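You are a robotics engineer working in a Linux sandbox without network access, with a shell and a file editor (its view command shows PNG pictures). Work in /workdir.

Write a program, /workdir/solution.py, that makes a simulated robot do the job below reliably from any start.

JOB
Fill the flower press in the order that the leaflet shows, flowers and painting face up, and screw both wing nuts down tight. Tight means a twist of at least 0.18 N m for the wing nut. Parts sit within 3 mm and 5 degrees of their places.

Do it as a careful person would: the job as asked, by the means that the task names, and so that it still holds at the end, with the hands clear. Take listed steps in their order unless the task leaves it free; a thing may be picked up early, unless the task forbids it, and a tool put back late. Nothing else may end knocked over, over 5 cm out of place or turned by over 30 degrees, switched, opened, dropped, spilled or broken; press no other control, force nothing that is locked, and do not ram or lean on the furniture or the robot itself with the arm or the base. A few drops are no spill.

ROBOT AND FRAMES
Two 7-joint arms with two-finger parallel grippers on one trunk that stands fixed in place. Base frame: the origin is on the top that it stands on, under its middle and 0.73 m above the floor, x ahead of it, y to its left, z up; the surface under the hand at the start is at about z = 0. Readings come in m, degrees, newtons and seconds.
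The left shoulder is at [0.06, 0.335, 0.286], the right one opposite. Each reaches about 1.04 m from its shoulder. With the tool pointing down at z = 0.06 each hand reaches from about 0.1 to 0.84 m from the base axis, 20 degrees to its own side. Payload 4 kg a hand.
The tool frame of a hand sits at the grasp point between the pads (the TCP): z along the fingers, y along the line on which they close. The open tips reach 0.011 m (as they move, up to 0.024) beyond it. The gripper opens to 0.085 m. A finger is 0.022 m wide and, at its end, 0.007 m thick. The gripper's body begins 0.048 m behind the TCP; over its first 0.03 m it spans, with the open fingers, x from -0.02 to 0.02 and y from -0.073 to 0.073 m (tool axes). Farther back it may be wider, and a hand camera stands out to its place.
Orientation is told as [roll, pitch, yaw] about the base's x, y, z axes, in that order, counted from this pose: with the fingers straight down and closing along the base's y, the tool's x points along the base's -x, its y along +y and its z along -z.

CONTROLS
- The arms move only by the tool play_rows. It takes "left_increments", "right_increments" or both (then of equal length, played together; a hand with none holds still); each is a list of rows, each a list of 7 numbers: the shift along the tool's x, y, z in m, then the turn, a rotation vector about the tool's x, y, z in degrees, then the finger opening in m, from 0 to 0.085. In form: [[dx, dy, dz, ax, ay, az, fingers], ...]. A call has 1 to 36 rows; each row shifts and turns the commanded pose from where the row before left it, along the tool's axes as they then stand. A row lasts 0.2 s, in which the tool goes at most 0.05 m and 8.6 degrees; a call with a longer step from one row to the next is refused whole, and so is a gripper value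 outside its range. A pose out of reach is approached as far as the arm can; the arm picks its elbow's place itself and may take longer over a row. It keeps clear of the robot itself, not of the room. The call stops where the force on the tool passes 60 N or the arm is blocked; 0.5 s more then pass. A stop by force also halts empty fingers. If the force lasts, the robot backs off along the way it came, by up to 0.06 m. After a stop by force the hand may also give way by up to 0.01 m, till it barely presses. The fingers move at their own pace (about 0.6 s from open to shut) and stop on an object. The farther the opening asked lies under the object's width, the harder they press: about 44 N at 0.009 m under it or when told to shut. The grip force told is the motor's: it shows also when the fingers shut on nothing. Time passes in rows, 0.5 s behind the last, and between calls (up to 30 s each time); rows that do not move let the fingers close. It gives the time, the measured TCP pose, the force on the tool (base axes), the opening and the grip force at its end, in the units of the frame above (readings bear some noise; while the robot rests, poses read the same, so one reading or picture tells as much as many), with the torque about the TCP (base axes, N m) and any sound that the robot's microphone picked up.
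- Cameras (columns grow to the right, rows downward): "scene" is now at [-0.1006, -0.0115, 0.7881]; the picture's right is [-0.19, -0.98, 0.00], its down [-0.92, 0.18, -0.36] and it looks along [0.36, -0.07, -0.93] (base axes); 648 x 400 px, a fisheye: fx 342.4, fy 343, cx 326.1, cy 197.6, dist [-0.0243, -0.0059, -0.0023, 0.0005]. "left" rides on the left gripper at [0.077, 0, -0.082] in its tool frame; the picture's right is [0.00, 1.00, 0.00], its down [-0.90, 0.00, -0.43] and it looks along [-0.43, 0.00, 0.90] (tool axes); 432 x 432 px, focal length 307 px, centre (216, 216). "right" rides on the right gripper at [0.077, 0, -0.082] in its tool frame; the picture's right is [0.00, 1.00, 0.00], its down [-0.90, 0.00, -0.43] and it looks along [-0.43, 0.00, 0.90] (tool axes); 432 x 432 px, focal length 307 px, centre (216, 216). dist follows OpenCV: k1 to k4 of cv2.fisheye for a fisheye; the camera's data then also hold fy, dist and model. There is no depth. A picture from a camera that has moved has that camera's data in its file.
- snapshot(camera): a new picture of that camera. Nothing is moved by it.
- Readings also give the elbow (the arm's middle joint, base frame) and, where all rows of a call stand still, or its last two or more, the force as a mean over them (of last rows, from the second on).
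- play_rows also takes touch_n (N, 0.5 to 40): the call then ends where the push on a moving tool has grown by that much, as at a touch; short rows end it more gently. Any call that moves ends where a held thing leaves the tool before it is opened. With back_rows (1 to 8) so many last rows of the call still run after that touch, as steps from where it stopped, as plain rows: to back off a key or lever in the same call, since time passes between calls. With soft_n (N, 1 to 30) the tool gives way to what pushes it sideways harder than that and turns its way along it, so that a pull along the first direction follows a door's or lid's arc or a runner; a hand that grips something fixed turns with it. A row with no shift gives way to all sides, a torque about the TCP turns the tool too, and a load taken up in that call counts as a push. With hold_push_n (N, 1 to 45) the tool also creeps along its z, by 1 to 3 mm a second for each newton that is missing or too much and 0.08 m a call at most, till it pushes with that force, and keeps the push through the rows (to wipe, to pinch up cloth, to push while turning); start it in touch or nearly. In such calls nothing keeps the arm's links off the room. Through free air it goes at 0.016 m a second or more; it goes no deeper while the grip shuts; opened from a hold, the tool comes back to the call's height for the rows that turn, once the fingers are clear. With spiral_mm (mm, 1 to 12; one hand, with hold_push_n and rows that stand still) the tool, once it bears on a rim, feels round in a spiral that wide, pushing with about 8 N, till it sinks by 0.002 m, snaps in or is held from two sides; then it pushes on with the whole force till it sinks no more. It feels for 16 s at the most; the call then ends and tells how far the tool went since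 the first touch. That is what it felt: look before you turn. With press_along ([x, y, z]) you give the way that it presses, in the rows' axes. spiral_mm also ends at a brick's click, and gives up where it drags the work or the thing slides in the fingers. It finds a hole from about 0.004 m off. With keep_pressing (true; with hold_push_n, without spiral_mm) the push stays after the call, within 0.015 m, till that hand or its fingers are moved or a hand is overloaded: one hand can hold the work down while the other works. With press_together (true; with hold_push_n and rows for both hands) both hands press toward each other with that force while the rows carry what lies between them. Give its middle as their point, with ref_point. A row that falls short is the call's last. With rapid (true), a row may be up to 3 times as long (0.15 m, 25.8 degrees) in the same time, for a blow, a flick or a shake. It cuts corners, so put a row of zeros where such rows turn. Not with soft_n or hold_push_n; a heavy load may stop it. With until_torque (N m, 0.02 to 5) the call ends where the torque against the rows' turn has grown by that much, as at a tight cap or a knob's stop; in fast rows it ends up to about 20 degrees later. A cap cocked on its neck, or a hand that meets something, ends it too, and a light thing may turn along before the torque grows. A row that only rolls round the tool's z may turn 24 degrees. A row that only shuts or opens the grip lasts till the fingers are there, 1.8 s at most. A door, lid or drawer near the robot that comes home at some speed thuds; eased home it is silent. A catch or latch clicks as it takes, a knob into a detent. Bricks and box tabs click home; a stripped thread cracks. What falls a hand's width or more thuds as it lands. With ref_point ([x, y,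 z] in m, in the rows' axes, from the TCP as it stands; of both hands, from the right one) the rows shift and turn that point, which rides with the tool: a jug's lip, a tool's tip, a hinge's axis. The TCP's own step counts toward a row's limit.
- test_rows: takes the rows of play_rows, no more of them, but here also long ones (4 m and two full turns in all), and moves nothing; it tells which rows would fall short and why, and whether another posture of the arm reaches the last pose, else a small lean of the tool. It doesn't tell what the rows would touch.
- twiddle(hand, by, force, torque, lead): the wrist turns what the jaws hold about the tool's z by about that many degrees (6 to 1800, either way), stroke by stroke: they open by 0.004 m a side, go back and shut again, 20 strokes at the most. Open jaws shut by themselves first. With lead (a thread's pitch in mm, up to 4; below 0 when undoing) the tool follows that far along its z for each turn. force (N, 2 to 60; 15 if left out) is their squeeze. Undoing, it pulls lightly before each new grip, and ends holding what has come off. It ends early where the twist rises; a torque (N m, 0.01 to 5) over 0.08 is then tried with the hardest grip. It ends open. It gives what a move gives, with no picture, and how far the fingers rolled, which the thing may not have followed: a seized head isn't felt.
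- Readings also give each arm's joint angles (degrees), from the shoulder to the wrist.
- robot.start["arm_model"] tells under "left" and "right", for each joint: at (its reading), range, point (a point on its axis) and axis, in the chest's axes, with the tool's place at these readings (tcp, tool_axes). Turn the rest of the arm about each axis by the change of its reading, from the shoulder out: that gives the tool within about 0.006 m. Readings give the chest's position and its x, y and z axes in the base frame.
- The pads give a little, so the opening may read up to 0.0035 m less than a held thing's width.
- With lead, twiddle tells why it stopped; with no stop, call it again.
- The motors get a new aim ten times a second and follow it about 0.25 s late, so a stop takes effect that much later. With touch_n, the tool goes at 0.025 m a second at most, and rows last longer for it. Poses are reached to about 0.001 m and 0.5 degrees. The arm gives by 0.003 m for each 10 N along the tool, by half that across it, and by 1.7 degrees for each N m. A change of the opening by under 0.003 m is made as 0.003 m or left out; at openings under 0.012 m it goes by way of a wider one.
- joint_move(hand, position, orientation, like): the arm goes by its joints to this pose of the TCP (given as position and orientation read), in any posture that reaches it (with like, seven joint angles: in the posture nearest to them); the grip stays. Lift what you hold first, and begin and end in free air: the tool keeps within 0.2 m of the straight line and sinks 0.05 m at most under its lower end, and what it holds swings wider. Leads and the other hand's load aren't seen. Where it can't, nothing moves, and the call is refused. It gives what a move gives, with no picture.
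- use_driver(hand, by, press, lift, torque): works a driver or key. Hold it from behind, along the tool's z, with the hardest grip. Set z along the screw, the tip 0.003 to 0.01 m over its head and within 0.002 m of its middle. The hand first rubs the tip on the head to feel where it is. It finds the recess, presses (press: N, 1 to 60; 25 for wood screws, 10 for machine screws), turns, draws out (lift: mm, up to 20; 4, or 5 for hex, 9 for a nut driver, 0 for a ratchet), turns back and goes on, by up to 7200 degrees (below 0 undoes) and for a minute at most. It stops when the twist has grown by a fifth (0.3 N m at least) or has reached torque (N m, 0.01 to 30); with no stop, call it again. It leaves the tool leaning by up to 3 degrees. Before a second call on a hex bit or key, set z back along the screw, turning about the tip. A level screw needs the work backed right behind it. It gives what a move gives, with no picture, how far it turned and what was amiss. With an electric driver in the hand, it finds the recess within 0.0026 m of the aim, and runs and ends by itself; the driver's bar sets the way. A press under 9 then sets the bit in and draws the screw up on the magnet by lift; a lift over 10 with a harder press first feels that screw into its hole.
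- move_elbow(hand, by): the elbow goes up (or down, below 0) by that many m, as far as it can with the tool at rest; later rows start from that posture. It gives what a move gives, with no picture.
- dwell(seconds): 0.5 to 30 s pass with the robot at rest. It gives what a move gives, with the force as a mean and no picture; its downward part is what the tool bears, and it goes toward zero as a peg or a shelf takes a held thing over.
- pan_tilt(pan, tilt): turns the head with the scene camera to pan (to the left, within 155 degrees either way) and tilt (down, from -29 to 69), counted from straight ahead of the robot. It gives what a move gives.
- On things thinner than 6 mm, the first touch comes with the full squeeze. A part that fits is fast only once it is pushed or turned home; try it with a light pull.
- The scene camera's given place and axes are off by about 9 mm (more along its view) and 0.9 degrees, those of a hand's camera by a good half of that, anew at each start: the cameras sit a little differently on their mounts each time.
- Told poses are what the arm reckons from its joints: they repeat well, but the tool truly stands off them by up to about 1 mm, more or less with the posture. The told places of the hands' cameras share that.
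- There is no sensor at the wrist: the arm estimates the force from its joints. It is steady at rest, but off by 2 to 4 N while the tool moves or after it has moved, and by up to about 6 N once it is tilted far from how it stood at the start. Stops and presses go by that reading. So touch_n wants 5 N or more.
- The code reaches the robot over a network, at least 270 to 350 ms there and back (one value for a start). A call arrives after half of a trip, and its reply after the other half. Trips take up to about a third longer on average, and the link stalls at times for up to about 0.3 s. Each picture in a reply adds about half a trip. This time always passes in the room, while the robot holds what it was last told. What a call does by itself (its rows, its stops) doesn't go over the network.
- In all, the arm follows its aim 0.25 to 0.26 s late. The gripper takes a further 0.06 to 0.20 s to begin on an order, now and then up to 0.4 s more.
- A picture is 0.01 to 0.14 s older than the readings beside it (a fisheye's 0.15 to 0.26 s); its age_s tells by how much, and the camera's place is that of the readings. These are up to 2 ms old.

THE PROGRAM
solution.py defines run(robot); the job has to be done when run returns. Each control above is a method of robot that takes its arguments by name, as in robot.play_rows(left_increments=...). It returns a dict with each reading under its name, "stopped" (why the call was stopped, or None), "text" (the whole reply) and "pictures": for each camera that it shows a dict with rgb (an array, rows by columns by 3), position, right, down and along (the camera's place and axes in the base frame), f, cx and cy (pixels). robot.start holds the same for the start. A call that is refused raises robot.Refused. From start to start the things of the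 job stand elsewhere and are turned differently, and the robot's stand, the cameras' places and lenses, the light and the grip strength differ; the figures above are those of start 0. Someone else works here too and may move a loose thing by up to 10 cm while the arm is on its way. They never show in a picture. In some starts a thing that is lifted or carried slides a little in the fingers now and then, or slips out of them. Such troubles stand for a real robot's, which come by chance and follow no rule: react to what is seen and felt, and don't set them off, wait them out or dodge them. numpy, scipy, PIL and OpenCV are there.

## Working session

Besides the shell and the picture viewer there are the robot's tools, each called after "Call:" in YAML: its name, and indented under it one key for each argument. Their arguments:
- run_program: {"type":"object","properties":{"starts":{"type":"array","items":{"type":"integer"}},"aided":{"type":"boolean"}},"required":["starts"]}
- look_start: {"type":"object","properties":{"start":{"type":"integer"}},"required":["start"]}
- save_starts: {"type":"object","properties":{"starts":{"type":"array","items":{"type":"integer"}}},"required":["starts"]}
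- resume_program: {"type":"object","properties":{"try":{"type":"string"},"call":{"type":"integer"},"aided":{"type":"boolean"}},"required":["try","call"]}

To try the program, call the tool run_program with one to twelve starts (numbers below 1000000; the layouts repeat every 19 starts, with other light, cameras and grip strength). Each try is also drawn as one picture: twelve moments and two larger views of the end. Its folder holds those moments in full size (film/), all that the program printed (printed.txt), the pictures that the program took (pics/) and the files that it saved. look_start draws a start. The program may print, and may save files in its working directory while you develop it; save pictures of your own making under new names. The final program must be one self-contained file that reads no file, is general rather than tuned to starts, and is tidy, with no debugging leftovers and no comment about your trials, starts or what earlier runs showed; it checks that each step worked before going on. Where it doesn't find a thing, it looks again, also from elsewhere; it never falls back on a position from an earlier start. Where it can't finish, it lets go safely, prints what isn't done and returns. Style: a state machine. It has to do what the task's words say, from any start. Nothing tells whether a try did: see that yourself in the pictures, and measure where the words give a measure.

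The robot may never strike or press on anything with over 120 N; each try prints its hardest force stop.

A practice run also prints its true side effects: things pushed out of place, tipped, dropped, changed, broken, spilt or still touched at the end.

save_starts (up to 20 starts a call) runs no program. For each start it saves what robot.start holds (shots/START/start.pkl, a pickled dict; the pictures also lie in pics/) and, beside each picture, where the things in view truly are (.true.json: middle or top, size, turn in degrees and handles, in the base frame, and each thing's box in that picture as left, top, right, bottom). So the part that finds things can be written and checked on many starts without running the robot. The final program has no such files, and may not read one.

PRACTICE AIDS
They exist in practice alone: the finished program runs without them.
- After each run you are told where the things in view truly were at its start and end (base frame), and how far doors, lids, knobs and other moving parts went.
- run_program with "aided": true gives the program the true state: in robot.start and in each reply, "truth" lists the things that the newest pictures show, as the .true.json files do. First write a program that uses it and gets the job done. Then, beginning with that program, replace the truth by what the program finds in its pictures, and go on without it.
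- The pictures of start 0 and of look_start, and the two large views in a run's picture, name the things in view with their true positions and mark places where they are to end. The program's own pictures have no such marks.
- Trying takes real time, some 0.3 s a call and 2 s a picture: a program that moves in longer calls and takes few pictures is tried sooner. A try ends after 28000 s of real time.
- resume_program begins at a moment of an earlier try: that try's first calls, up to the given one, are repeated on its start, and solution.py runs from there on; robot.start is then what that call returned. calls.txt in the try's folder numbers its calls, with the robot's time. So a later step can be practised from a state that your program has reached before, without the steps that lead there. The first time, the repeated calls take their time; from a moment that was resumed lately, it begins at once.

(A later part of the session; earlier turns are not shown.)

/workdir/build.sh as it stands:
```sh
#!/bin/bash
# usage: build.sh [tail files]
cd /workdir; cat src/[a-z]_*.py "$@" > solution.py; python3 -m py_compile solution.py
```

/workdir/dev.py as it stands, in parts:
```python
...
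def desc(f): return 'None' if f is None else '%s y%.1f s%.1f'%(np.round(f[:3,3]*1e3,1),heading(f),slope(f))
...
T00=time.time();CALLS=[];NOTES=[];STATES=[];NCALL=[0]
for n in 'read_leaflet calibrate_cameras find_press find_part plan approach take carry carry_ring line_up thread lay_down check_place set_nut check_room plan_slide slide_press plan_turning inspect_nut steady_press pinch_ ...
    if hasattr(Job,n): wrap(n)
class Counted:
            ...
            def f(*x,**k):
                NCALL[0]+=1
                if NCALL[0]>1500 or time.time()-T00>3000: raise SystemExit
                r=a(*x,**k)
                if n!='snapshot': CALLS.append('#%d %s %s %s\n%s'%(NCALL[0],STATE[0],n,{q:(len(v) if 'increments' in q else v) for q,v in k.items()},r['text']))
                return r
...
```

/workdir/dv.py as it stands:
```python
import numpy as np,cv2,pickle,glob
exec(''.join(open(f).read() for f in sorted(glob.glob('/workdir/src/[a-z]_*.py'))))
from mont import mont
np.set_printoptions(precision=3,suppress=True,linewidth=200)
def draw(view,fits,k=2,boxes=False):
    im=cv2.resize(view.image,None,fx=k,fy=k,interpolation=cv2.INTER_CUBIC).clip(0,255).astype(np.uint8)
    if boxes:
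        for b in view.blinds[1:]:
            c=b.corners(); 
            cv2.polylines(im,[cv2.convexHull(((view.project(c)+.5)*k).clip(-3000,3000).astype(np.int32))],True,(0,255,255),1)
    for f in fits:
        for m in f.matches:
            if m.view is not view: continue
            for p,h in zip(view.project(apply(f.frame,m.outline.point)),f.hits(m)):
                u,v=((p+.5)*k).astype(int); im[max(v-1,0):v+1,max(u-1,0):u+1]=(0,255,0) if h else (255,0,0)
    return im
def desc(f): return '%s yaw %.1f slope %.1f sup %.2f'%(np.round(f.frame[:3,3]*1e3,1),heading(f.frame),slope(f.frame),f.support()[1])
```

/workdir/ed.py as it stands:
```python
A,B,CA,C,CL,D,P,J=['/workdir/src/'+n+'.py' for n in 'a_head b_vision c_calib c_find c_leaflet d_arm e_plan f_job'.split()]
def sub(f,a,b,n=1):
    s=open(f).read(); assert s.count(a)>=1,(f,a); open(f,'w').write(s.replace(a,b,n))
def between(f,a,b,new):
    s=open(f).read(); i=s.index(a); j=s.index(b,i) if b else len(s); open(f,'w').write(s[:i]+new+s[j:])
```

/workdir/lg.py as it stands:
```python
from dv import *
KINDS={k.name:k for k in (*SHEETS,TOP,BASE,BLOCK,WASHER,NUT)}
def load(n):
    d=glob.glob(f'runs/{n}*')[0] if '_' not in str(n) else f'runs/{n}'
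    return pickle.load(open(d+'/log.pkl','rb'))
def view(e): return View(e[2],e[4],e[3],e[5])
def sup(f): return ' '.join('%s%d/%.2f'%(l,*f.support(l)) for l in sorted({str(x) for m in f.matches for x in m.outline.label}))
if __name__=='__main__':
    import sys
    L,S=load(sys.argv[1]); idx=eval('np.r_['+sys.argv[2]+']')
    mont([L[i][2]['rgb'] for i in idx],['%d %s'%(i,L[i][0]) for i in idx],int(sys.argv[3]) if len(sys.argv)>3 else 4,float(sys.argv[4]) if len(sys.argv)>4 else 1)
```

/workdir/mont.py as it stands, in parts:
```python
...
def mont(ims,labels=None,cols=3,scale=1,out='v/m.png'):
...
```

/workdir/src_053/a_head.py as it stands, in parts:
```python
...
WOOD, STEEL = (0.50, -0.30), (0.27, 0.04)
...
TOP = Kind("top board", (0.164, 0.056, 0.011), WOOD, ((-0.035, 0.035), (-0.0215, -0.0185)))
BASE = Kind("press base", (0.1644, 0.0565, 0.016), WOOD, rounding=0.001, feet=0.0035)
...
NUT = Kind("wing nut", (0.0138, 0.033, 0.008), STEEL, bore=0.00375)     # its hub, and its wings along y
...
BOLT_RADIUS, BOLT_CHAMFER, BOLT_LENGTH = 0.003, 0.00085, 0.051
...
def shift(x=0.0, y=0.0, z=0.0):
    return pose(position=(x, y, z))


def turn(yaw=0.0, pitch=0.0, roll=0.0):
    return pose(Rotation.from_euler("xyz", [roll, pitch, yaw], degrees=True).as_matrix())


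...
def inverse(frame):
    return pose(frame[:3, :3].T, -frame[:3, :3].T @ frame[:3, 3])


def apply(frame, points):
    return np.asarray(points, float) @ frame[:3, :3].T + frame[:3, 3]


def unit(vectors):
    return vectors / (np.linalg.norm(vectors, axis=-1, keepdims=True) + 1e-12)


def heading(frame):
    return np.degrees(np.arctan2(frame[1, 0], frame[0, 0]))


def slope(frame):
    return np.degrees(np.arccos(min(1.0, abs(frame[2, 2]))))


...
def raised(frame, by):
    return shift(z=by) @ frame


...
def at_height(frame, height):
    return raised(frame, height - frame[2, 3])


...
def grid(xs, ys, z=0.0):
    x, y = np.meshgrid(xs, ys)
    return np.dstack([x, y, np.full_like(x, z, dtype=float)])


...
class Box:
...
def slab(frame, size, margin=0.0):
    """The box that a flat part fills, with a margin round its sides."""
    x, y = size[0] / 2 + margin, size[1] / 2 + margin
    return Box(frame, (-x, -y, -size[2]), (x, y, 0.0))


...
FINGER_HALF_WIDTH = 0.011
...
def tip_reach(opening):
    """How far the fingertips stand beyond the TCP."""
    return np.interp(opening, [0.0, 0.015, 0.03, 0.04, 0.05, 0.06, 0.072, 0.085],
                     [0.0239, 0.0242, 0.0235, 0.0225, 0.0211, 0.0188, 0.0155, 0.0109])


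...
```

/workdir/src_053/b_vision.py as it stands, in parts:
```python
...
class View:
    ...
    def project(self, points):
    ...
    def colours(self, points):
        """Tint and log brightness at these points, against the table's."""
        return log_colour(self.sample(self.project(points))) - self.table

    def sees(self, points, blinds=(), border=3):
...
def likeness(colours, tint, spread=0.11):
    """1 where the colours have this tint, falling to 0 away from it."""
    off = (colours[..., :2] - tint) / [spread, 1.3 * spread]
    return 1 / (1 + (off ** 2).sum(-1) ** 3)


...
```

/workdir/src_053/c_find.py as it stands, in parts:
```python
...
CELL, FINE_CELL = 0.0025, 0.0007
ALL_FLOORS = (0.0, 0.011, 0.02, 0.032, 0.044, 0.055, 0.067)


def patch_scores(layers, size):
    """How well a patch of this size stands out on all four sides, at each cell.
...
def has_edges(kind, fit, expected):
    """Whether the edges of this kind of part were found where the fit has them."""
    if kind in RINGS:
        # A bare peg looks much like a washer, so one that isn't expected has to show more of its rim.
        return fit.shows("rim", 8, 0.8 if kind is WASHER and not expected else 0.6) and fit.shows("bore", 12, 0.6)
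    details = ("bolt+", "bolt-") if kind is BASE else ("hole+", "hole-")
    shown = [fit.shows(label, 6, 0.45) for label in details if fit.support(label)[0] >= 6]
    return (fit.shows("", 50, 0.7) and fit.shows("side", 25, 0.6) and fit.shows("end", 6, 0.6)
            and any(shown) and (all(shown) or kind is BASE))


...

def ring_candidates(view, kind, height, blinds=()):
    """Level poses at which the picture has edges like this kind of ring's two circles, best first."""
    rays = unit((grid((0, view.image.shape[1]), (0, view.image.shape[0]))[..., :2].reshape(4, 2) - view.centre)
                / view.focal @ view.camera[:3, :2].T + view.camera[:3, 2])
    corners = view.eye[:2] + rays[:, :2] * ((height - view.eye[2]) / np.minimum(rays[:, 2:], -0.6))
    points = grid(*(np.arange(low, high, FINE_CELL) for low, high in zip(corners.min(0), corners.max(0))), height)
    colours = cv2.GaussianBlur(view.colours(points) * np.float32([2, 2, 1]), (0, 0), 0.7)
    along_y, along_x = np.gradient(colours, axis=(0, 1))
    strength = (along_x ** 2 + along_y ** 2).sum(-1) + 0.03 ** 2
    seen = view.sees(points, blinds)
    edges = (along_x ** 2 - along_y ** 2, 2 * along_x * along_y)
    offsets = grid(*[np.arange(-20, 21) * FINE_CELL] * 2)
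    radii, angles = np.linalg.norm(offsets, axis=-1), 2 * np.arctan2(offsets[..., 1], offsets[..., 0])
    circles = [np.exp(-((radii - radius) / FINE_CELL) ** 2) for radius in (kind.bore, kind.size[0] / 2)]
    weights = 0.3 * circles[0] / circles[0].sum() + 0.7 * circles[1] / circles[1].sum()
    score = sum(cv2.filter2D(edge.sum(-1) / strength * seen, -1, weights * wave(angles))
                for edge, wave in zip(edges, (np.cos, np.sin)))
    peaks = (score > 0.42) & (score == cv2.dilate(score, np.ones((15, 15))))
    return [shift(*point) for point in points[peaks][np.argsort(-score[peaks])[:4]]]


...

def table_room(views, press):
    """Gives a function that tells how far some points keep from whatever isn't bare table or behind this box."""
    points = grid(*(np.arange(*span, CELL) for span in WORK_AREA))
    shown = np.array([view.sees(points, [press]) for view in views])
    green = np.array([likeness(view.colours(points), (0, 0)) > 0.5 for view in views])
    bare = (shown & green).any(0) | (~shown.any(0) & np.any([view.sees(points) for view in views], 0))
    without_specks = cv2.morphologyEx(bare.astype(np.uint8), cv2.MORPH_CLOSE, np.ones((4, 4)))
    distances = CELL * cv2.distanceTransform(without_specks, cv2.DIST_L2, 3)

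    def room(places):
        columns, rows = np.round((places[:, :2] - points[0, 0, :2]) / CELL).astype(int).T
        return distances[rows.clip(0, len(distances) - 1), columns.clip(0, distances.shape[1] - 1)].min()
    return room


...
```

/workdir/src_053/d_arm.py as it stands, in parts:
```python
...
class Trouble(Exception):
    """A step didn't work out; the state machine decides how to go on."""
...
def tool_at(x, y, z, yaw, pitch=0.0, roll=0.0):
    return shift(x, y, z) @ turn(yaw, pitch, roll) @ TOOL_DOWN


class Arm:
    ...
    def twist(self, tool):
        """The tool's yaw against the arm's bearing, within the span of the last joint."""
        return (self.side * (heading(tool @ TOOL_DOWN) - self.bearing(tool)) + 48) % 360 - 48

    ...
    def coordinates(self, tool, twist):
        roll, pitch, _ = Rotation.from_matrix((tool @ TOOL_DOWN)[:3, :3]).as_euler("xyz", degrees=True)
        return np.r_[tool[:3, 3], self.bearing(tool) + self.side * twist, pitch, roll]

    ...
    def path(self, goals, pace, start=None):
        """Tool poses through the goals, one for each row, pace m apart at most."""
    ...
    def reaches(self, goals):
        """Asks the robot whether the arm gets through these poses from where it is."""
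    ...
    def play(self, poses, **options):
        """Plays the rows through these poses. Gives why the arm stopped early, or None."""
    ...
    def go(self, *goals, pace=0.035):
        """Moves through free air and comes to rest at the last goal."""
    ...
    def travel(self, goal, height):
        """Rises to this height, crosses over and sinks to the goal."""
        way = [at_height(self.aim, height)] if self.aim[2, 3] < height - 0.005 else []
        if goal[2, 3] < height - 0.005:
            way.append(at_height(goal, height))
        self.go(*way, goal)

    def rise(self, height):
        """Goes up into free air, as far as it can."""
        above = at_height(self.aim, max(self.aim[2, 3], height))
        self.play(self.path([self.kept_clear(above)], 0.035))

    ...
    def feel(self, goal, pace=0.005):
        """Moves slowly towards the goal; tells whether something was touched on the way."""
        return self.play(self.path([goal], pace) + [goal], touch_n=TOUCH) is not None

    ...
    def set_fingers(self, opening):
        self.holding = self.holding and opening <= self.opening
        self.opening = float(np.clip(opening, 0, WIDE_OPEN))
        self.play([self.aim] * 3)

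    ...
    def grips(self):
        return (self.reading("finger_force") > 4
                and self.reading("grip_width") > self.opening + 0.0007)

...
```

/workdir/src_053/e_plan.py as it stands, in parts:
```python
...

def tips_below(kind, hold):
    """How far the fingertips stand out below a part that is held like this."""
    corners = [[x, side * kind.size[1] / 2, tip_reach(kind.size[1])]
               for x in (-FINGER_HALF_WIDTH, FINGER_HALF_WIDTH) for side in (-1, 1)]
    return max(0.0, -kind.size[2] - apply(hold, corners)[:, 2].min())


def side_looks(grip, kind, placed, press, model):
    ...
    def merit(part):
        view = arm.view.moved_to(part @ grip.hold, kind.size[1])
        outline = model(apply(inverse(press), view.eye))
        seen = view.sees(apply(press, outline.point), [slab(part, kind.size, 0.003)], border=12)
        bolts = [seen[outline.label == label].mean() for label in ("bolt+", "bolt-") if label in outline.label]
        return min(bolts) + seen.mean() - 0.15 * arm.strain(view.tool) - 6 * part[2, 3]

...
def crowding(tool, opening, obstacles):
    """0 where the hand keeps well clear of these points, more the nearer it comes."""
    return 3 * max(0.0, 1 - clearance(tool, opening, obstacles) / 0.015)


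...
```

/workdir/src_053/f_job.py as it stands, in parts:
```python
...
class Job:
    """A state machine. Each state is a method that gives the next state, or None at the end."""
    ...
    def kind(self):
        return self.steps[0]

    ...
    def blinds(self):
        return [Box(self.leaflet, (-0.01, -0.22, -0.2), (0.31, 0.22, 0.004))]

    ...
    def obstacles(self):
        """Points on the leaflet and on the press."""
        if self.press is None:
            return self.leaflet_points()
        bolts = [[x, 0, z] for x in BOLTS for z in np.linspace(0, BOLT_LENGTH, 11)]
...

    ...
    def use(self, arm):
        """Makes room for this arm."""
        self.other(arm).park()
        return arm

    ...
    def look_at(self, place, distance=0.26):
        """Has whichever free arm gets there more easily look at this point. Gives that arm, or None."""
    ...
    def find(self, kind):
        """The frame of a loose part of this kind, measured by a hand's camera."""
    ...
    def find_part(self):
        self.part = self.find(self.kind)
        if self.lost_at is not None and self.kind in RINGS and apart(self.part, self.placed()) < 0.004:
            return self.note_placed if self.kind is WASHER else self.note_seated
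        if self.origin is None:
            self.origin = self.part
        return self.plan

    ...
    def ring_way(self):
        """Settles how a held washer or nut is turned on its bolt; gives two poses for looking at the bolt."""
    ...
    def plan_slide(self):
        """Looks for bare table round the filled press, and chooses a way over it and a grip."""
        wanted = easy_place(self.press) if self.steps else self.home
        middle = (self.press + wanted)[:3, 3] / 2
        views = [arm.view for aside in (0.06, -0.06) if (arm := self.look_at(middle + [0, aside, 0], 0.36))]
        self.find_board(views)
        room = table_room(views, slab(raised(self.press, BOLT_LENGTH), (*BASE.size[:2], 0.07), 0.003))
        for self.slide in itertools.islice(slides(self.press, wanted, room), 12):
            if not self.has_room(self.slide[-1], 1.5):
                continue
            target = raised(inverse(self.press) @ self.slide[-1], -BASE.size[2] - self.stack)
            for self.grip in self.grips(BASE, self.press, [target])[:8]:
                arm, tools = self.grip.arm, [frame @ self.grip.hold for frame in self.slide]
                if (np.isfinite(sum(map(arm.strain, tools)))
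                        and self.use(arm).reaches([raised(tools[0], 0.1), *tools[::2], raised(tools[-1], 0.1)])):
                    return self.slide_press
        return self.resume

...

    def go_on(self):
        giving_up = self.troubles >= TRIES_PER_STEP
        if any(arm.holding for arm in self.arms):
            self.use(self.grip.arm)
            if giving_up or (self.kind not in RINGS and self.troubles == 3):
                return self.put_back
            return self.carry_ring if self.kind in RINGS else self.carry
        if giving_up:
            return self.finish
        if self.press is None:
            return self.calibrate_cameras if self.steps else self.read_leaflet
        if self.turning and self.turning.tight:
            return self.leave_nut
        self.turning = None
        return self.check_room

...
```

View /workdir/v/m.png

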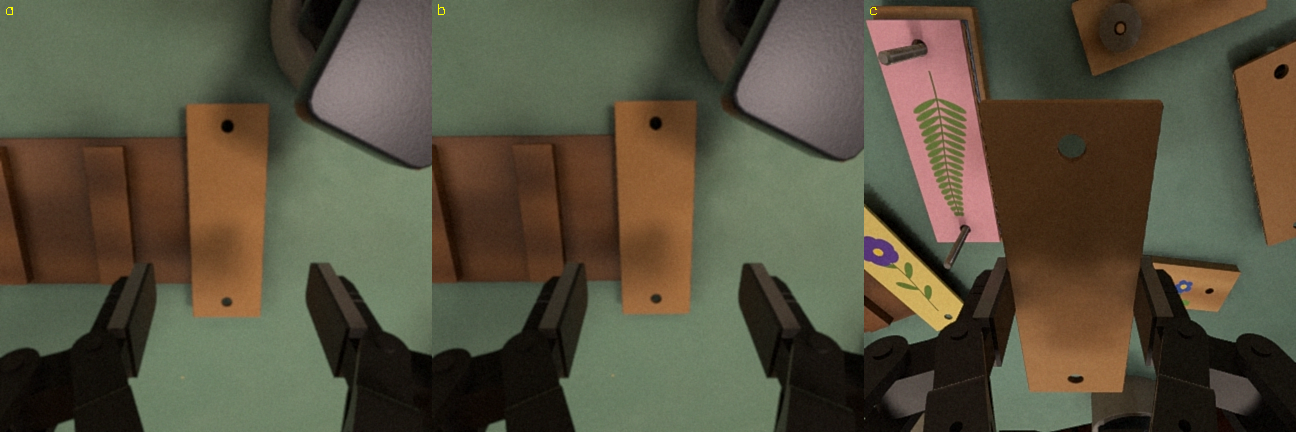

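```bash
cd /workdir && python3 - <<'E'
from ed import *
sub(C,"and any(shown) and (all(shown) or kind is BASE))","and any(shown) and (all(shown) or expected or kind is BASE))")
E
cat src/b_vision.py | sed -n 1,135p; cat > t2.py <<'E'
from lg import *
L,S=load('052_start8'); L2,_=load('046_start69')
es=[L[58],L[-1],L2[108]]
print([ (e[0]) for e in L[56:]])
out=[]
for e,p in zip(es,((.321,-.068),(.382,.206),None)):
    v=view(e)
    if p is None: out.append(e[2]['rgb']); continue
    out.append(e[2]['rgb'])
    pts=grid(p[0]+np.linspace(-.03,.03,432),p[1]+np.linspace(-.03,.03,432),.007)
    uv=v.project(pts.reshape(-1,3)).reshape(432,432,2).astype(np.float32)
    out.append(cv2.remap(e[2]['rgb'],uv[...,0],uv[...,1],cv2.INTER_CUBIC))
mont(out,list('abcde'),3,1)
E
python3 t2.py
```

```text
# ---------------------------------------------------------------- pictures

def log_colour(rgb):
    logs = np.log(np.maximum(rgb, 0) + 4.0)
    green = logs[..., 1]
    return np.stack([logs[..., 0] - green, logs[..., 2] - green, green], -1)


class View:
    """A picture, the camera that took it and what is known to stand in its way."""

    def __init__(self, picture, mount=np.zeros(7), opening=None, table=None):
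        self.image = np.asarray(picture["rgb"], np.float32)
        axes = np.stack([picture["right"], picture["down"], picture["along"]], 1)
        self.told = pose(Rotation.from_matrix(axes).as_matrix(), picture["position"])
        self.told_focal = np.array([picture["f"], picture.get("fy", picture["f"])])
        self.centre = np.array([picture["cx"], picture["cy"]])
        self.fisheye = picture.get("dist")
        self.remount(mount)
        self.tool = self.told @ inverse(CAMERA_IN_TOOL)
        self.blinds = [] if opening is None else finger_boxes(self.tool, opening)
        self.table = self.table_colour() if table is None else table

    def remount(self, mount):
        """Corrects the told camera: shift, rotation vector and change of focal length."""
        self.camera = nudged(self.told, mount)
        self.eye = self.camera[:3, 3]
        self.focal = self.told_focal * (1 + mount[6])

    def moved_to(self, tool, opening):
        """What a hand's camera would have in view from there."""
        view = copy.copy(self)
        view.camera = tool @ inverse(self.tool) @ self.camera
        view.eye, view.tool, view.blinds = view.camera[:3, 3], tool, finger_boxes(tool, opening)
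        return view

    def table_colour(self):
        colours = log_colour(self.image[::3, ::3]).reshape(-1, 3)
        green = (colours[:, 0] < -0.06) & (colours[:, 1] < 0.05) & (colours[:, 2] > 4.0)
        return np.median(colours[green] if green.any() else colours, 0)

    def project(self, points):
        local = (points - self.eye) @ self.camera[:3, :3]
        across, depth = local[..., :2], np.maximum(local[..., 2:], 1e-4)
        if self.fisheye is None:
            return self.centre + self.focal * across / depth
        angle = np.arctan2(np.linalg.norm(across, axis=-1, keepdims=True), depth)
        angle = angle * (1 + sum(k * angle ** (2 * i + 2) for i, k in enumerate(self.fisheye)))
        return self.centre + self.focal * angle * unit(across)

    def sample(self, pixels):
        flat = np.clip(pixels, -9, 9999).astype(np.float32).reshape(pixels.shape[0], -1, 2)
        colours = cv2.remap(self.image, flat, None, cv2.INTER_CUBIC, borderMode=cv2.BORDER_REPLICATE)
        return colours.reshape(*pixels.shape[:-1], 3)

    def colours(self, points):
        """Tint and log brightness at these points, against the table's."""
        return log_colour(self.sample(self.project(points))) - self.table

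    def sees(self, points, blinds=(), border=3):
        pixels = self.project(points)
        limit = np.array(self.image.shape[1::-1]) - 1 - border
        seen = ((pixels > border) & (pixels < limit)).all(-1)
        for box in (*self.blinds, *blinds):
            seen[seen] = ~box.hides(points[seen], self.eye)
        return seen


def likeness(colours, tint, spread=0.11):
    """1 where the colours have this tint, falling to 0 away from it."""
    off = (colours[..., :2] - tint) / [spread, 1.3 * spread]
    return 1 / (1 + (off ** 2).sum(-1) ** 3)


# ---------------------------------------------------------------- outlines

FACE_EDGE, WOOD_EDGE, METAL_EDGE, RIM_EDGE = range(4)


@dataclass
class Outline:
    """Points on a part's edges, in its frame. The points of one edge share a label."""
    point: np.ndarray
    tangent: np.ndarray
    outward: np.ndarray
    style: np.ndarray
    label: np.ndarray

    @staticmethod
    def of(point, tangent, outward, style, label):
        spread = lambda value: np.broadcast_to(np.asarray(value, float), point.shape)
        return Outline(point, spread(tangent), spread(outward),
                       np.full(len(point), style), np.full(len(point), label, "U8"))

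    @staticmethod
    def join(outlines):
        return Outline(*map(np.concatenate, zip(*(vars(each).values() for each in outlines))))

    def only(self, chosen):
        return Outline(*(values[chosen] for values in vars(self).values()))


def sign_of(number):
    return "-" if number < 0 else "+"


def line_edge(start, end, spacing, outward, style, label, eye=None, radius=0.0):
    """A straight edge; with a radius, the silhouette of a rod round it."""
    start, end = np.asarray(start, float), np.asarray(end, float)
    points = np.linspace(start, end, max(2, int(np.linalg.norm(end - start) / spacing) + 1))
    if radius:
        normal = unit(np.cross(end - start, eye - start))
        outward = normal * np.sign(normal @ outward)
        points = points + radius * outward
    return Outline.of(points, unit(end - start), outward, style, label)


def circle_edge(centre, radius, style, label, hole=False, angles=np.arange(0, 360, 15)):
    angles = np.radians(angles)
    radial = np.stack([np.cos(angles), np.sin(angles), 0 * angles], 1)
    return Outline.of(centre + radius * radial, np.cross(UP, radial), -radial if hole else radial,
                      style, label)


def slab_outline(kind, eye):
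    """The rim of a sheet's face, or the silhouette of a board."""
    half, rounding = np.array([*kind.size[:2], 0]) / 2, kind.rounding
    edges = []
    for axis, sign in itertools.product((0, 1), (-1, 1)):
        outward, along = sign * np.eye(3)[axis], np.eye(3)[1 - axis]
        middle = outward * (half[axis] - rounding) - UP * rounding
        if kind.rounding and eye @ outward > half[axis]:
            middle[2] = rounding + kind.feet - kind.size[2]
        reach = along * (half[1 - axis] - 0.004)
['approach', 'take', 'take', 'find_part', 'approach', 'take', 'take']
```

View /workdir/v/m.png

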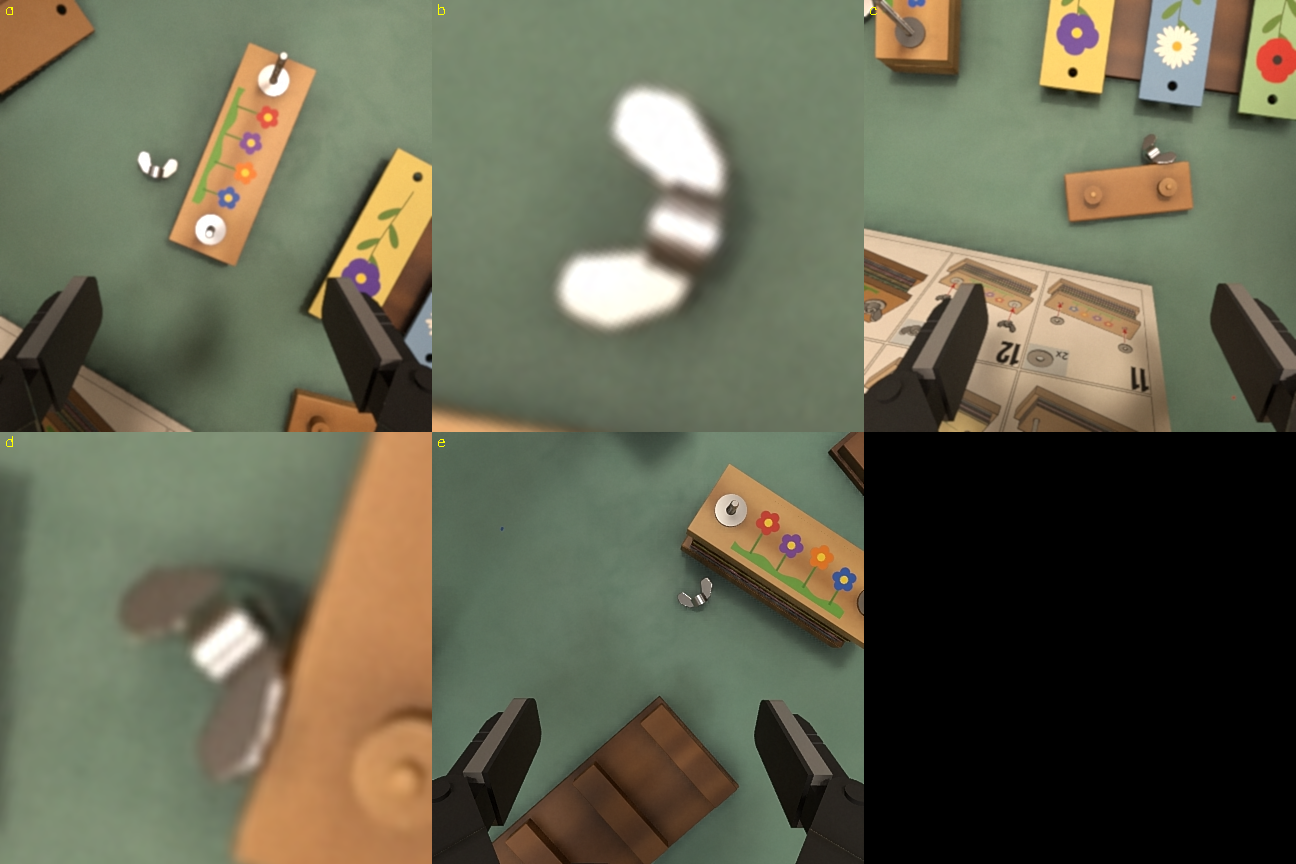

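```bash
cd /workdir && python3 - <<'E'
from ed import *
sub(C,'''def ring_candidates(view, kind, height, blinds=()):
    """Level poses at which the picture has edges like this kind of ring's two circles, best first."""
    rays = unit((grid((0, view.image.shape[1]), (0, view.image.shape[0]))[..., :2].reshape(4, 2) - view.centre)
                / view.focal @ view.camera[:3, :2].T + view.camera[:3, 2])
    corners = view.eye[:2] + rays[:, :2] * ((height - view.eye[2]) / np.minimum(rays[:, 2:], -0.6))
    points = grid(*(np.arange(low, high, FINE_CELL) for low, high in zip(corners.min(0), corners.max(0))), height)
''','''def fine_grid(view, height):
    """Points at this height all over a hand camera's picture."""
    rays = unit((grid((0, view.image.shape[1]), (0, view.image.shape[0]))[..., :2].reshape(4, 2) - view.centre)
                / view.focal @ view.camera[:3, :2].T + view.camera[:3, 2])
    corners = view.eye[:2] + rays[:, :2] * ((height - view.eye[2]) / np.minimum(rays[:, 2:], -0.6))
    return grid(*(np.arange(low, high, FINE_CELL) for low, high in zip(corners.min(0), corners.max(0))), height)


def lying_nut(view, blinds=()):
    """The frame of a nut that lies on its side on the table, known by its steel silhouette, or None."""
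    points = fine_grid(view, NUT.size[0] / 2)
    steel = np.float32(likeness(view.colours(points), STEEL, 0.17) * view.sees(points, blinds))
    offsets, found = grid(*[np.arange(-36, 37) * FINE_CELL] * 2), []
    for yaw in range(0, 360, 6):
        half = apply(turn(-yaw), offsets)
        half[..., 1] = np.abs(half[..., 1])
        hub = (np.abs(half[..., 0] + NUT.size[2] / 2) < NUT.size[2] / 2) & (half[..., 1] < NUT.size[0] / 2)
        wings = np.linalg.norm(apply(inverse(WING_MIDDLE), half)[..., :2] / WING_RADII, axis=-1) < 1
        inside = np.uint8(hub | wings)
        around = cv2.dilate(inside, np.ones((11, 11))) - inside
        score = cv2.filter2D(steel, -1, inside / inside.sum() - around / around.sum())
        found.append((score.max(), yaw, points.reshape(-1, 3)[score.argmax()]))
    score, yaw, place = max(found)
    SC.append(score)
    return shift(*place) @ turn(yaw, 90) if score > 0.55 else None


def ring_candidates(view, kind, height, blinds=()):
    """Level poses at which the picture has edges like this kind of ring's two circles, best first."""
    points = fine_grid(view, height)
''')
sub(C,'ALL_FLOORS = (0.0, 0.011, 0.02, 0.032, 0.044, 0.055, 0.067)\n','''ALL_FLOORS = (0.0, 0.011, 0.02, 0.032, 0.044, 0.055, 0.067)
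WING_MIDDLE, WING_RADII = shift(0.0013, 0.0107) @ turn(21), (0.0093, 0.005)    # of a wing's oval, seen flat
SC=[]
''')
E
cat > t3.py <<'E'
from lg import *
import time
L,S=load('052_start8'); L2,_=load('046_start69')
def bl(e): return [Box(e[6]['leaflet'], (-0.01, -0.22, -0.2), (0.31, 0.22, 0.004))]
for e in [L[58],L[-1],*L2[106:112]]:
    t=time.time(); f=lying_nut(view(e),bl(e)); print(e[0],'%.2f'%SC[-1],None if f is None else (np.round(f[:3,3]*1e3,1),np.round(np.degrees(np.arctan2(f[1,2],f[0,2])))),'%.1fs'%(time.time()-t))
for r in ('052_start12','053_start111','053_start96','053_start101'):
    L,S=load(r); SC.clear()
    es=[e for e in L if e[0] in('find_part','plan_slide','survey_press')]
    es=es[::max(1,len(es)//14)]
    for e in es: lying_nut(view(e),bl(e))
    print(r,np.round(sorted(SC)[::-1],2))
E
python3 t3.py
```

```text
take 0.42 None 3.1s
take 0.65 (array([381.8, 208.1,   6.9]), np.float64(150.0)) 1.8s
take 0.48 None 1.2s
survey_press 0.64 (array([211.4, -80.4,   6.9]), np.float64(174.0)) 3.2s
find_part 0.73 (array([212.4, -80.5,   6.9]), np.float64(174.0)) 3.6s
find_part 0.62 (array([211.7, -80.1,   6.9]), np.float64(174.0)) 1.9s
find_part 0.62 (array([212.1, -81.8,   6.9]), np.float64(168.0)) 3.1s
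find_part 0.69 (array([212.4, -81.1,   6.9]), np.float64(162.0)) 3.1s
052_start12 [0.56 0.54 0.52 0.52 0.52 0.51 0.47 0.45 0.45 0.4  0.39 0.37 0.36 0.3  0.09]
053_start111 [0.53 0.52 0.51 0.51 0.51 0.49 0.49 0.49 0.46 0.45 0.44 0.44 0.4  0.39 0.38 0.38 0.38 0.37 0.28 0.19]
053_start96 [0.53 0.52 0.48 0.47 0.47 0.46 0.45 0.44 0.42 0.42 0.39 0.39 0.39 0.39 0.27 0.19 0.19]
053_start101 [0.56 0.56 0.55 0.55 0.54 0.49 0.48 0.48 0.41 0.37 0.36 0.33 0.25]
```

```bash
cd /workdir && python3 - <<'E'
from ed import *
sub(C,'''    steel = np.float32(likeness(view.colours(points), STEEL, 0.17) * view.sees(points, blinds))
''','''    colours, seen = view.colours(points), view.sees(points, blinds)
    table = np.float32(likeness(colours, (0, 0)) * seen)
    steel = np.float32(likeness(colours, STEEL, 0.22) * seen * (1 - table))
''')
sub(C,'''cv2.filter2D(steel, -1, inside / inside.sum() - around / around.sum())''','''cv2.filter2D(steel, -1, inside / inside.sum()) * cv2.filter2D(table, -1, around / around.sum())''')
sub(C,'range(0, 360, 6):\n        half','range(0, 360, 8):\n        half')
E
python3 t3.py; cat > t4.py <<'E'
from lg import *
L,S=load('052_start8'); v=view(L[58]); print(v.table)
pts=grid(.321+np.linspace(-.02,.02,9),-.068+np.linspace(-.02,.02,9),.007); c=v.colours(pts); print(c[...,0].round(2)); print(c[...,1].round(2))
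E
python3 t4.py
```

```text
take 0.64 (array([322.1, -67. ,   6.9]), np.float64(-160.0)) 3.9s
take 0.56 (array([380.4, 207.4,   6.9]), np.float64(144.0)) 2.6s
take 0.39 None 1.6s
survey_press 0.75 (array([212.1, -79.7,   6.9]), np.float64(176.0)) 3.9s
find_part 0.82 (array([212.4, -79.8,   6.9]), np.float64(176.0)) 3.7s
find_part 0.71 (array([211.7, -81.5,   6.9]), np.float64(168.0)) 2.4s
find_part 0.74 (array([212.1, -81.8,   6.9]), np.float64(168.0)) 4.8s
find_part 0.62 (array([213.1, -81.8,   6.9]), np.float64(160.0)) 3.8s
052_start12 [0.42 0.42 0.4  0.39 0.38 0.37 0.36 0.36 0.34 0.29 0.26 0.21 0.17 0.17 0.07]
053_start111 [0.41 0.41 0.4  0.39 0.39 0.39 0.38 0.36 0.35 0.35 0.35 0.35 0.35 0.35 0.34 0.34 0.34 0.24 0.22 0.21]
053_start96 [0.43 0.37 0.37 0.36 0.36 0.35 0.35 0.27 0.26 0.26 0.24 0.24 0.2  0.2  0.18 0.17 0.13]
053_start101 [0.4  0.38 0.38 0.38 0.37 0.35 0.35 0.35 0.34 0.33 0.33 0.28 0.24]
[-0.119 -0.193  4.74 ]
[[-0.01 -0.    0.01  0.01  0.02  0.02  0.   -0.   -0.01]
 [-0.01  0.01  0.    0.08  0.12  0.12  0.01  0.01 -0.  ]
 [ 0.01  0.01  0.    0.07  0.12  0.12  0.14  0.01  0.  ]
 [ 0.01  0.01  0.01  0.03  0.1   0.14  0.15  0.01  0.01]
 [ 0.02  0.01  0.01  0.03  0.12  0.16  0.17  0.01  0.03]
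 [ 0.02  0.02  0.08  0.14  0.22  0.28  0.12  0.01  0.02]
 [ 0.01  0.02  0.12  0.12  0.12  0.18  0.03  0.02  0.02]
 [ 0.03  0.03  0.12  0.16  0.13  0.04  0.03  0.02  0.03]
 [ 0.03  0.03  0.04  0.03  0.02  0.04  0.03  0.02  0.03]]
[[-0.02 -0.01 -0.01 -0.01 -0.01 -0.   -0.01 -0.01 -0.02]
 [-0.01 -0.   -0.01  0.07  0.19  0.17  0.   -0.   -0.01]
 [ 0.   -0.01 -0.    0.05  0.19  0.2   0.06  0.    0.  ]
 [-0.01 -0.    0.01  0.    0.04  0.18  0.15  0.01  0.  ]
 [-0.   -0.   -0.    0.01  0.11  0.16  0.08  0.01  0.  ]
 [ 0.    0.    0.06  0.1   0.06  0.05  0.08  0.   -0.01]
 [-0.01  0.    0.18  0.19  0.15  0.1  -0.    0.   -0.01]
 [ 0.01  0.    0.01  0.1   0.01  0.    0.   -0.02  0.  ]
 [ 0.01  0.01  0.    0.02  0.01  0.01  0.01 -0.01 -0.  ]]
```

```bash
cd /workdir && python3 - <<'E'
from ed import *
sub(C,'SC=[]\n','')
sub(C,'    SC.append(score)\n','')
sub(C,'score > 0.55 else None','score > 0.5 else None')
sub(C,'''def table_room(views, press):
    """Gives a function that tells how far some points keep from whatever isn't bare table or behind this box."""''','''def table_room(views, boxes=()):
    """Gives a function that tells how far some points keep from whatever isn't bare table or behind these boxes."""''')
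sub(C,'view.sees(points, [press]) for','view.sees(points, boxes) for')
sub(J,'table_room(views, slab(raised(self.press, BOLT_LENGTH), (*BASE.size[:2], 0.07), 0.003))','table_room(views, [slab(raised(self.press, BOLT_LENGTH), (*BASE.size[:2], 0.07), 0.003)])')
sub(P,'''def tips_below(kind, hold):''','''def on_corners(place, yaw, pitch, width):
    """The tool pose at which the pads' lower corners, or their ends if it is upright, stand beside this point."""
    return tool_at(*place, yaw, pitch) @ shift(FINGER_HALF_WIDTH * np.sign(pitch), 0, -tip_reach(width))


def lying_grips(nut):
    """Ways to take a nut that lies on its side: the tool pose, the width gripped and the pitch for letting go.

    The first ones come from the wings' side and tip it up so far that it falls upright.
    """
    floor = at_height(nut @ turn(0, -90), 0.001)
    for yaw, pitch, last_pitch in ((0, 45, -25), (0, 35, -28), *((yaw, 0, 0) for yaw in range(0, 360, 90))):
        middle, width = (0.001, 0.018) if yaw % 180 else (0.0045, NUT.size[1])
        yield on_corners(apply(floor, [middle, 0, 0]), heading(floor) + yaw, pitch, width), width, last_pitch


def rightings(arms, nut, room, obstacles, failed):
    """Moves that stand a lying nut up on bare table, or else lay it there more handily, with their costs."""
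    def effort(arm, tool, width):
        strain = arm.strain(tool)
        return strain + 2 * crowding(tool, width + 0.012, obstacles) if np.isfinite(strain) else strain

    around = apply(shift(*nut[:2, 3], 0.002), grid(*[np.arange(-0.15, 0.151, 0.03)] * 2)).reshape(-1, 3)
    spots = sorted(around, key=lambda spot: np.linalg.norm(spot - nut[:3, 3]) - 3 * min(room(spot[None]), 0.06))[:8]
    for arm, (taking, width, pitch) in itertools.product(arms, list(lying_grips(nut))):
        fingers = apply(taking, [[0, side * (width / 2 + 0.011), tip_reach(width)] for side in (-1, 1)])
        cost = (effort(arm, taking, width) + 4 * (room(fingers) < 0.003)
                + 4 * sum(np.allclose(tool, taking, atol=0.2) for tool in failed))
        for spot, yaw in itertools.product(spots if np.isfinite(cost) else (), range(0, 360, 45)):
            putting = on_corners(spot, yaw, pitch, width)
            tipping, span, _ = next(lying_grips(putting @ inverse(taking) @ nut))
            later = 0 if pitch else 2 + min(effort(each, tipping, span) for each in arms)
            yield cost + effort(arm, putting, width) + later, arm, taking, putting, width


def tips_below(kind, hold):''')
sub(J,'''        view = arm.view
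        frames = sorted(''','''        view = arm.view
        if floors and kind is NUT and (frame := lying_nut(view, self.blinds())) is not None:
            return frame
        frames = sorted(''')
sub(J,'''        self.part = self.find(self.kind)
''','''        self.part = self.find(self.kind)
        if slope(self.part) > 45:
            return self.stand_up_nut
''')
sub(J,'''    def go_on(self):
''','''    def stand_up_nut(self):
        """Moves a nut that has fallen on its side; the next look shows whether it stands upright."""
        arm = self.look_at(self.part[:3, 3], 0.3)
        nut = arm and lying_nut(arm.view, self.blinds())
        if nut is None:
            raise Trouble("the wing nut isn't where it was")
        moves = sorted(rightings(self.arms, nut, table_room([arm.view]), self.obstacles(), self.failed_takes),
                       key=lambda move: move[0])
        for cost, arm, taking, putting, width in moves[:150:5]:
            way = [at_height(taking, 0.12), taking, at_height(taking, 0.12), at_height(putting, 0.12), putting]
            if np.isfinite(cost) and self.use(arm).reaches(way):
                break
        else:
            raise Trouble("no arm can stand the wing nut up")
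        arm.opening = width + 0.012
        self.failed_takes.append(taking)
        arm.travel(at_height(taking, 0.1), 0.12)
        if arm.feel(taking) and arm.aim[2, 3] > taking[2, 3] + 0.003:
            raise Trouble("a finger has met something beside the wing nut")
        arm.set_fingers(width - 0.006)
        if not arm.grips():
            raise Trouble("the fingers have missed the wing nut")
        self.lost_at, self.failed_takes, self.troubles = putting[:3, 3], [], self.troubles + 1
        arm.travel(raised(putting, 0.03), 0.12)
        arm.feel(putting)
        arm.set_fingers(width + 0.012)
        arm.rise(0.12)
        return self.find_part

    def go_on(self):
''')
E
sed -i "s/survey_press put_back/survey_press stand_up_nut put_back/" dev.py
cat > x17.py <<'E'

# ---- nut drop test
import random
random.seed(int(time.time()))
DROPPED=set()
_carry=Job.carry_ring
def carry_ring(self):
    n=len(self.steps)
    if n not in DROPPED:
        DROPPED.add(n)
        arm=self.grip.arm
        tool=self.ring_way()[0]
        way=arm.path([at_height(arm.aim,tool[2,3]),tool],0.035)
        k=random.randint(min(5,len(way)-1),len(way)-1)
        arm.play(way[:k+1]+[way[k]])
        NOTES.append('DROP %s at %s'%(self.kind.name,desc(arm.aim@inverse(self.grip.hold))))
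        o=arm.opening; arm.opening=o+0.012; arm.holding=False; arm.play([arm.aim]*3); arm.opening=o; arm.holding=True
        arm.play([arm.aim]*4)
    return _carry(self)
carry_ring.__name__='carry_ring'
Job.carry_ring=carry_ring
_rl=Job.read_leaflet
def read_leaflet(self):
    r=_rl(self); self.steps=[TOP,NUT,NUT]; return r
read_leaflet.__name__='read_leaflet'
Job.read_leaflet=read_leaflet
def check_room(self): return self.resume
Job.check_room=check_room
def plan_turning(self):
    NOTES.append('SEATED'); self.on_bolt=None; self.steps.pop(0); return self.next_step
Job.plan_turning=plan_turning
_sp=Job.search_places
def search_places(self,kind):
    return itertools.islice(_sp(self,kind),3 if self.lost_at is not None else 5)
Job.search_places=search_places
_fp=Job.find_part
def find_part(self):
    try: return _fp(self)
    except Trouble:
        self.troubles+=3; raise
    finally:
      if self.lost_at is not None:
        t=self.arms[0].robot.r.snapshot(camera='left' if not self.arms[0].parked else 'right').get('truth')
        t=t.get('things') if isinstance(t,dict) else t
        NOTES.append('FOUND %s  truth %s'%(desc(self.part),[(x.get('centre'),x.get('yaw'),x.get('tilt')) for x in (t or []) if 'nut' in x['name']]))
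find_part.__name__='find_part'
Job.find_part=find_part
E
cat > t5.py <<'E'
from lg import *
import time,types
L,S=load('052_start8'); L2,_=load('046_start69')
class R: start={f'{h}_{k}':v for h in('left','right') for k,v in(('position',[.3,0,.3]),('orientation',[0,0,0]))}
for e in [L[58],L[-1],L2[108]]:
    j=Job(R); j.leaflet=e[6]['leaflet']; j.press=e[6]['press']; j.layers=[KINDS[n] for n in e[6]['layers']]
    v=view(e); nut=lying_nut(v,j.blinds()); t=time.time()
    M=sorted(rightings(j.arms,nut,table_room([v]),j.obstacles(),[]),key=lambda m:m[0]); print(nut[:3,3],len(M),time.time()-t)
    for c,a,tk,pt,w in M[:30:10]: print(' %.1f'%c,a.name,w,a.coordinates(tk,a.twist(tk)),a.coordinates(pt,a.twist(pt)))
E
python3 t5.py; ./build.sh dev.py x17.py
```

```text
[ 0.322 -0.067  0.007] 640 1.5177946090698242
 2.5 left 0.018 [  0.321  -0.067   0.025 110.      0.      0.   ] [ 0.292 -0.127  0.026 90.     0.     0.   ]
 2.5 right 0.018 [  0.321  -0.067   0.025 -70.      0.      0.   ] [ 0.382 -0.097  0.026  0.     0.     0.   ]
 2.8 left 0.018 [  0.321  -0.067   0.025 110.      0.      0.   ] [  0.352  -0.127   0.026 225.      0.      0.   ]
[0.38  0.207 0.007] 640 1.1031222343444824
 2.0 left 0.018 [  0.38    0.208   0.025 234.      0.      0.   ] [  0.41    0.087   0.026 180.      0.      0.   ]
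 2.0 left 0.018 [  0.38    0.208   0.025 234.      0.      0.   ] [  0.41    0.297   0.026 180.      0.      0.   ]
 2.0 left 0.018 [ 0.38   0.208  0.025 54.     0.     0.   ] [0.41  0.057 0.026 0.    0.    0.   ]
[ 0.212 -0.08   0.007] 768 1.863893747329712
 6.0 left 0.033 [  0.204  -0.079   0.026 176.     35.      0.   ] [  0.212  -0.141   0.028  45.    -28.      0.   ]
 6.0 left 0.033 [  0.204  -0.079   0.026 176.     35.      0.   ] [  0.152  -0.111   0.028  45.    -28.      0.   ]
 6.0 left 0.033 [  0.204  -0.079   0.026 176.     35.      0.   ] [  0.184  -0.17    0.028 180.    -28.      0.   ]
```

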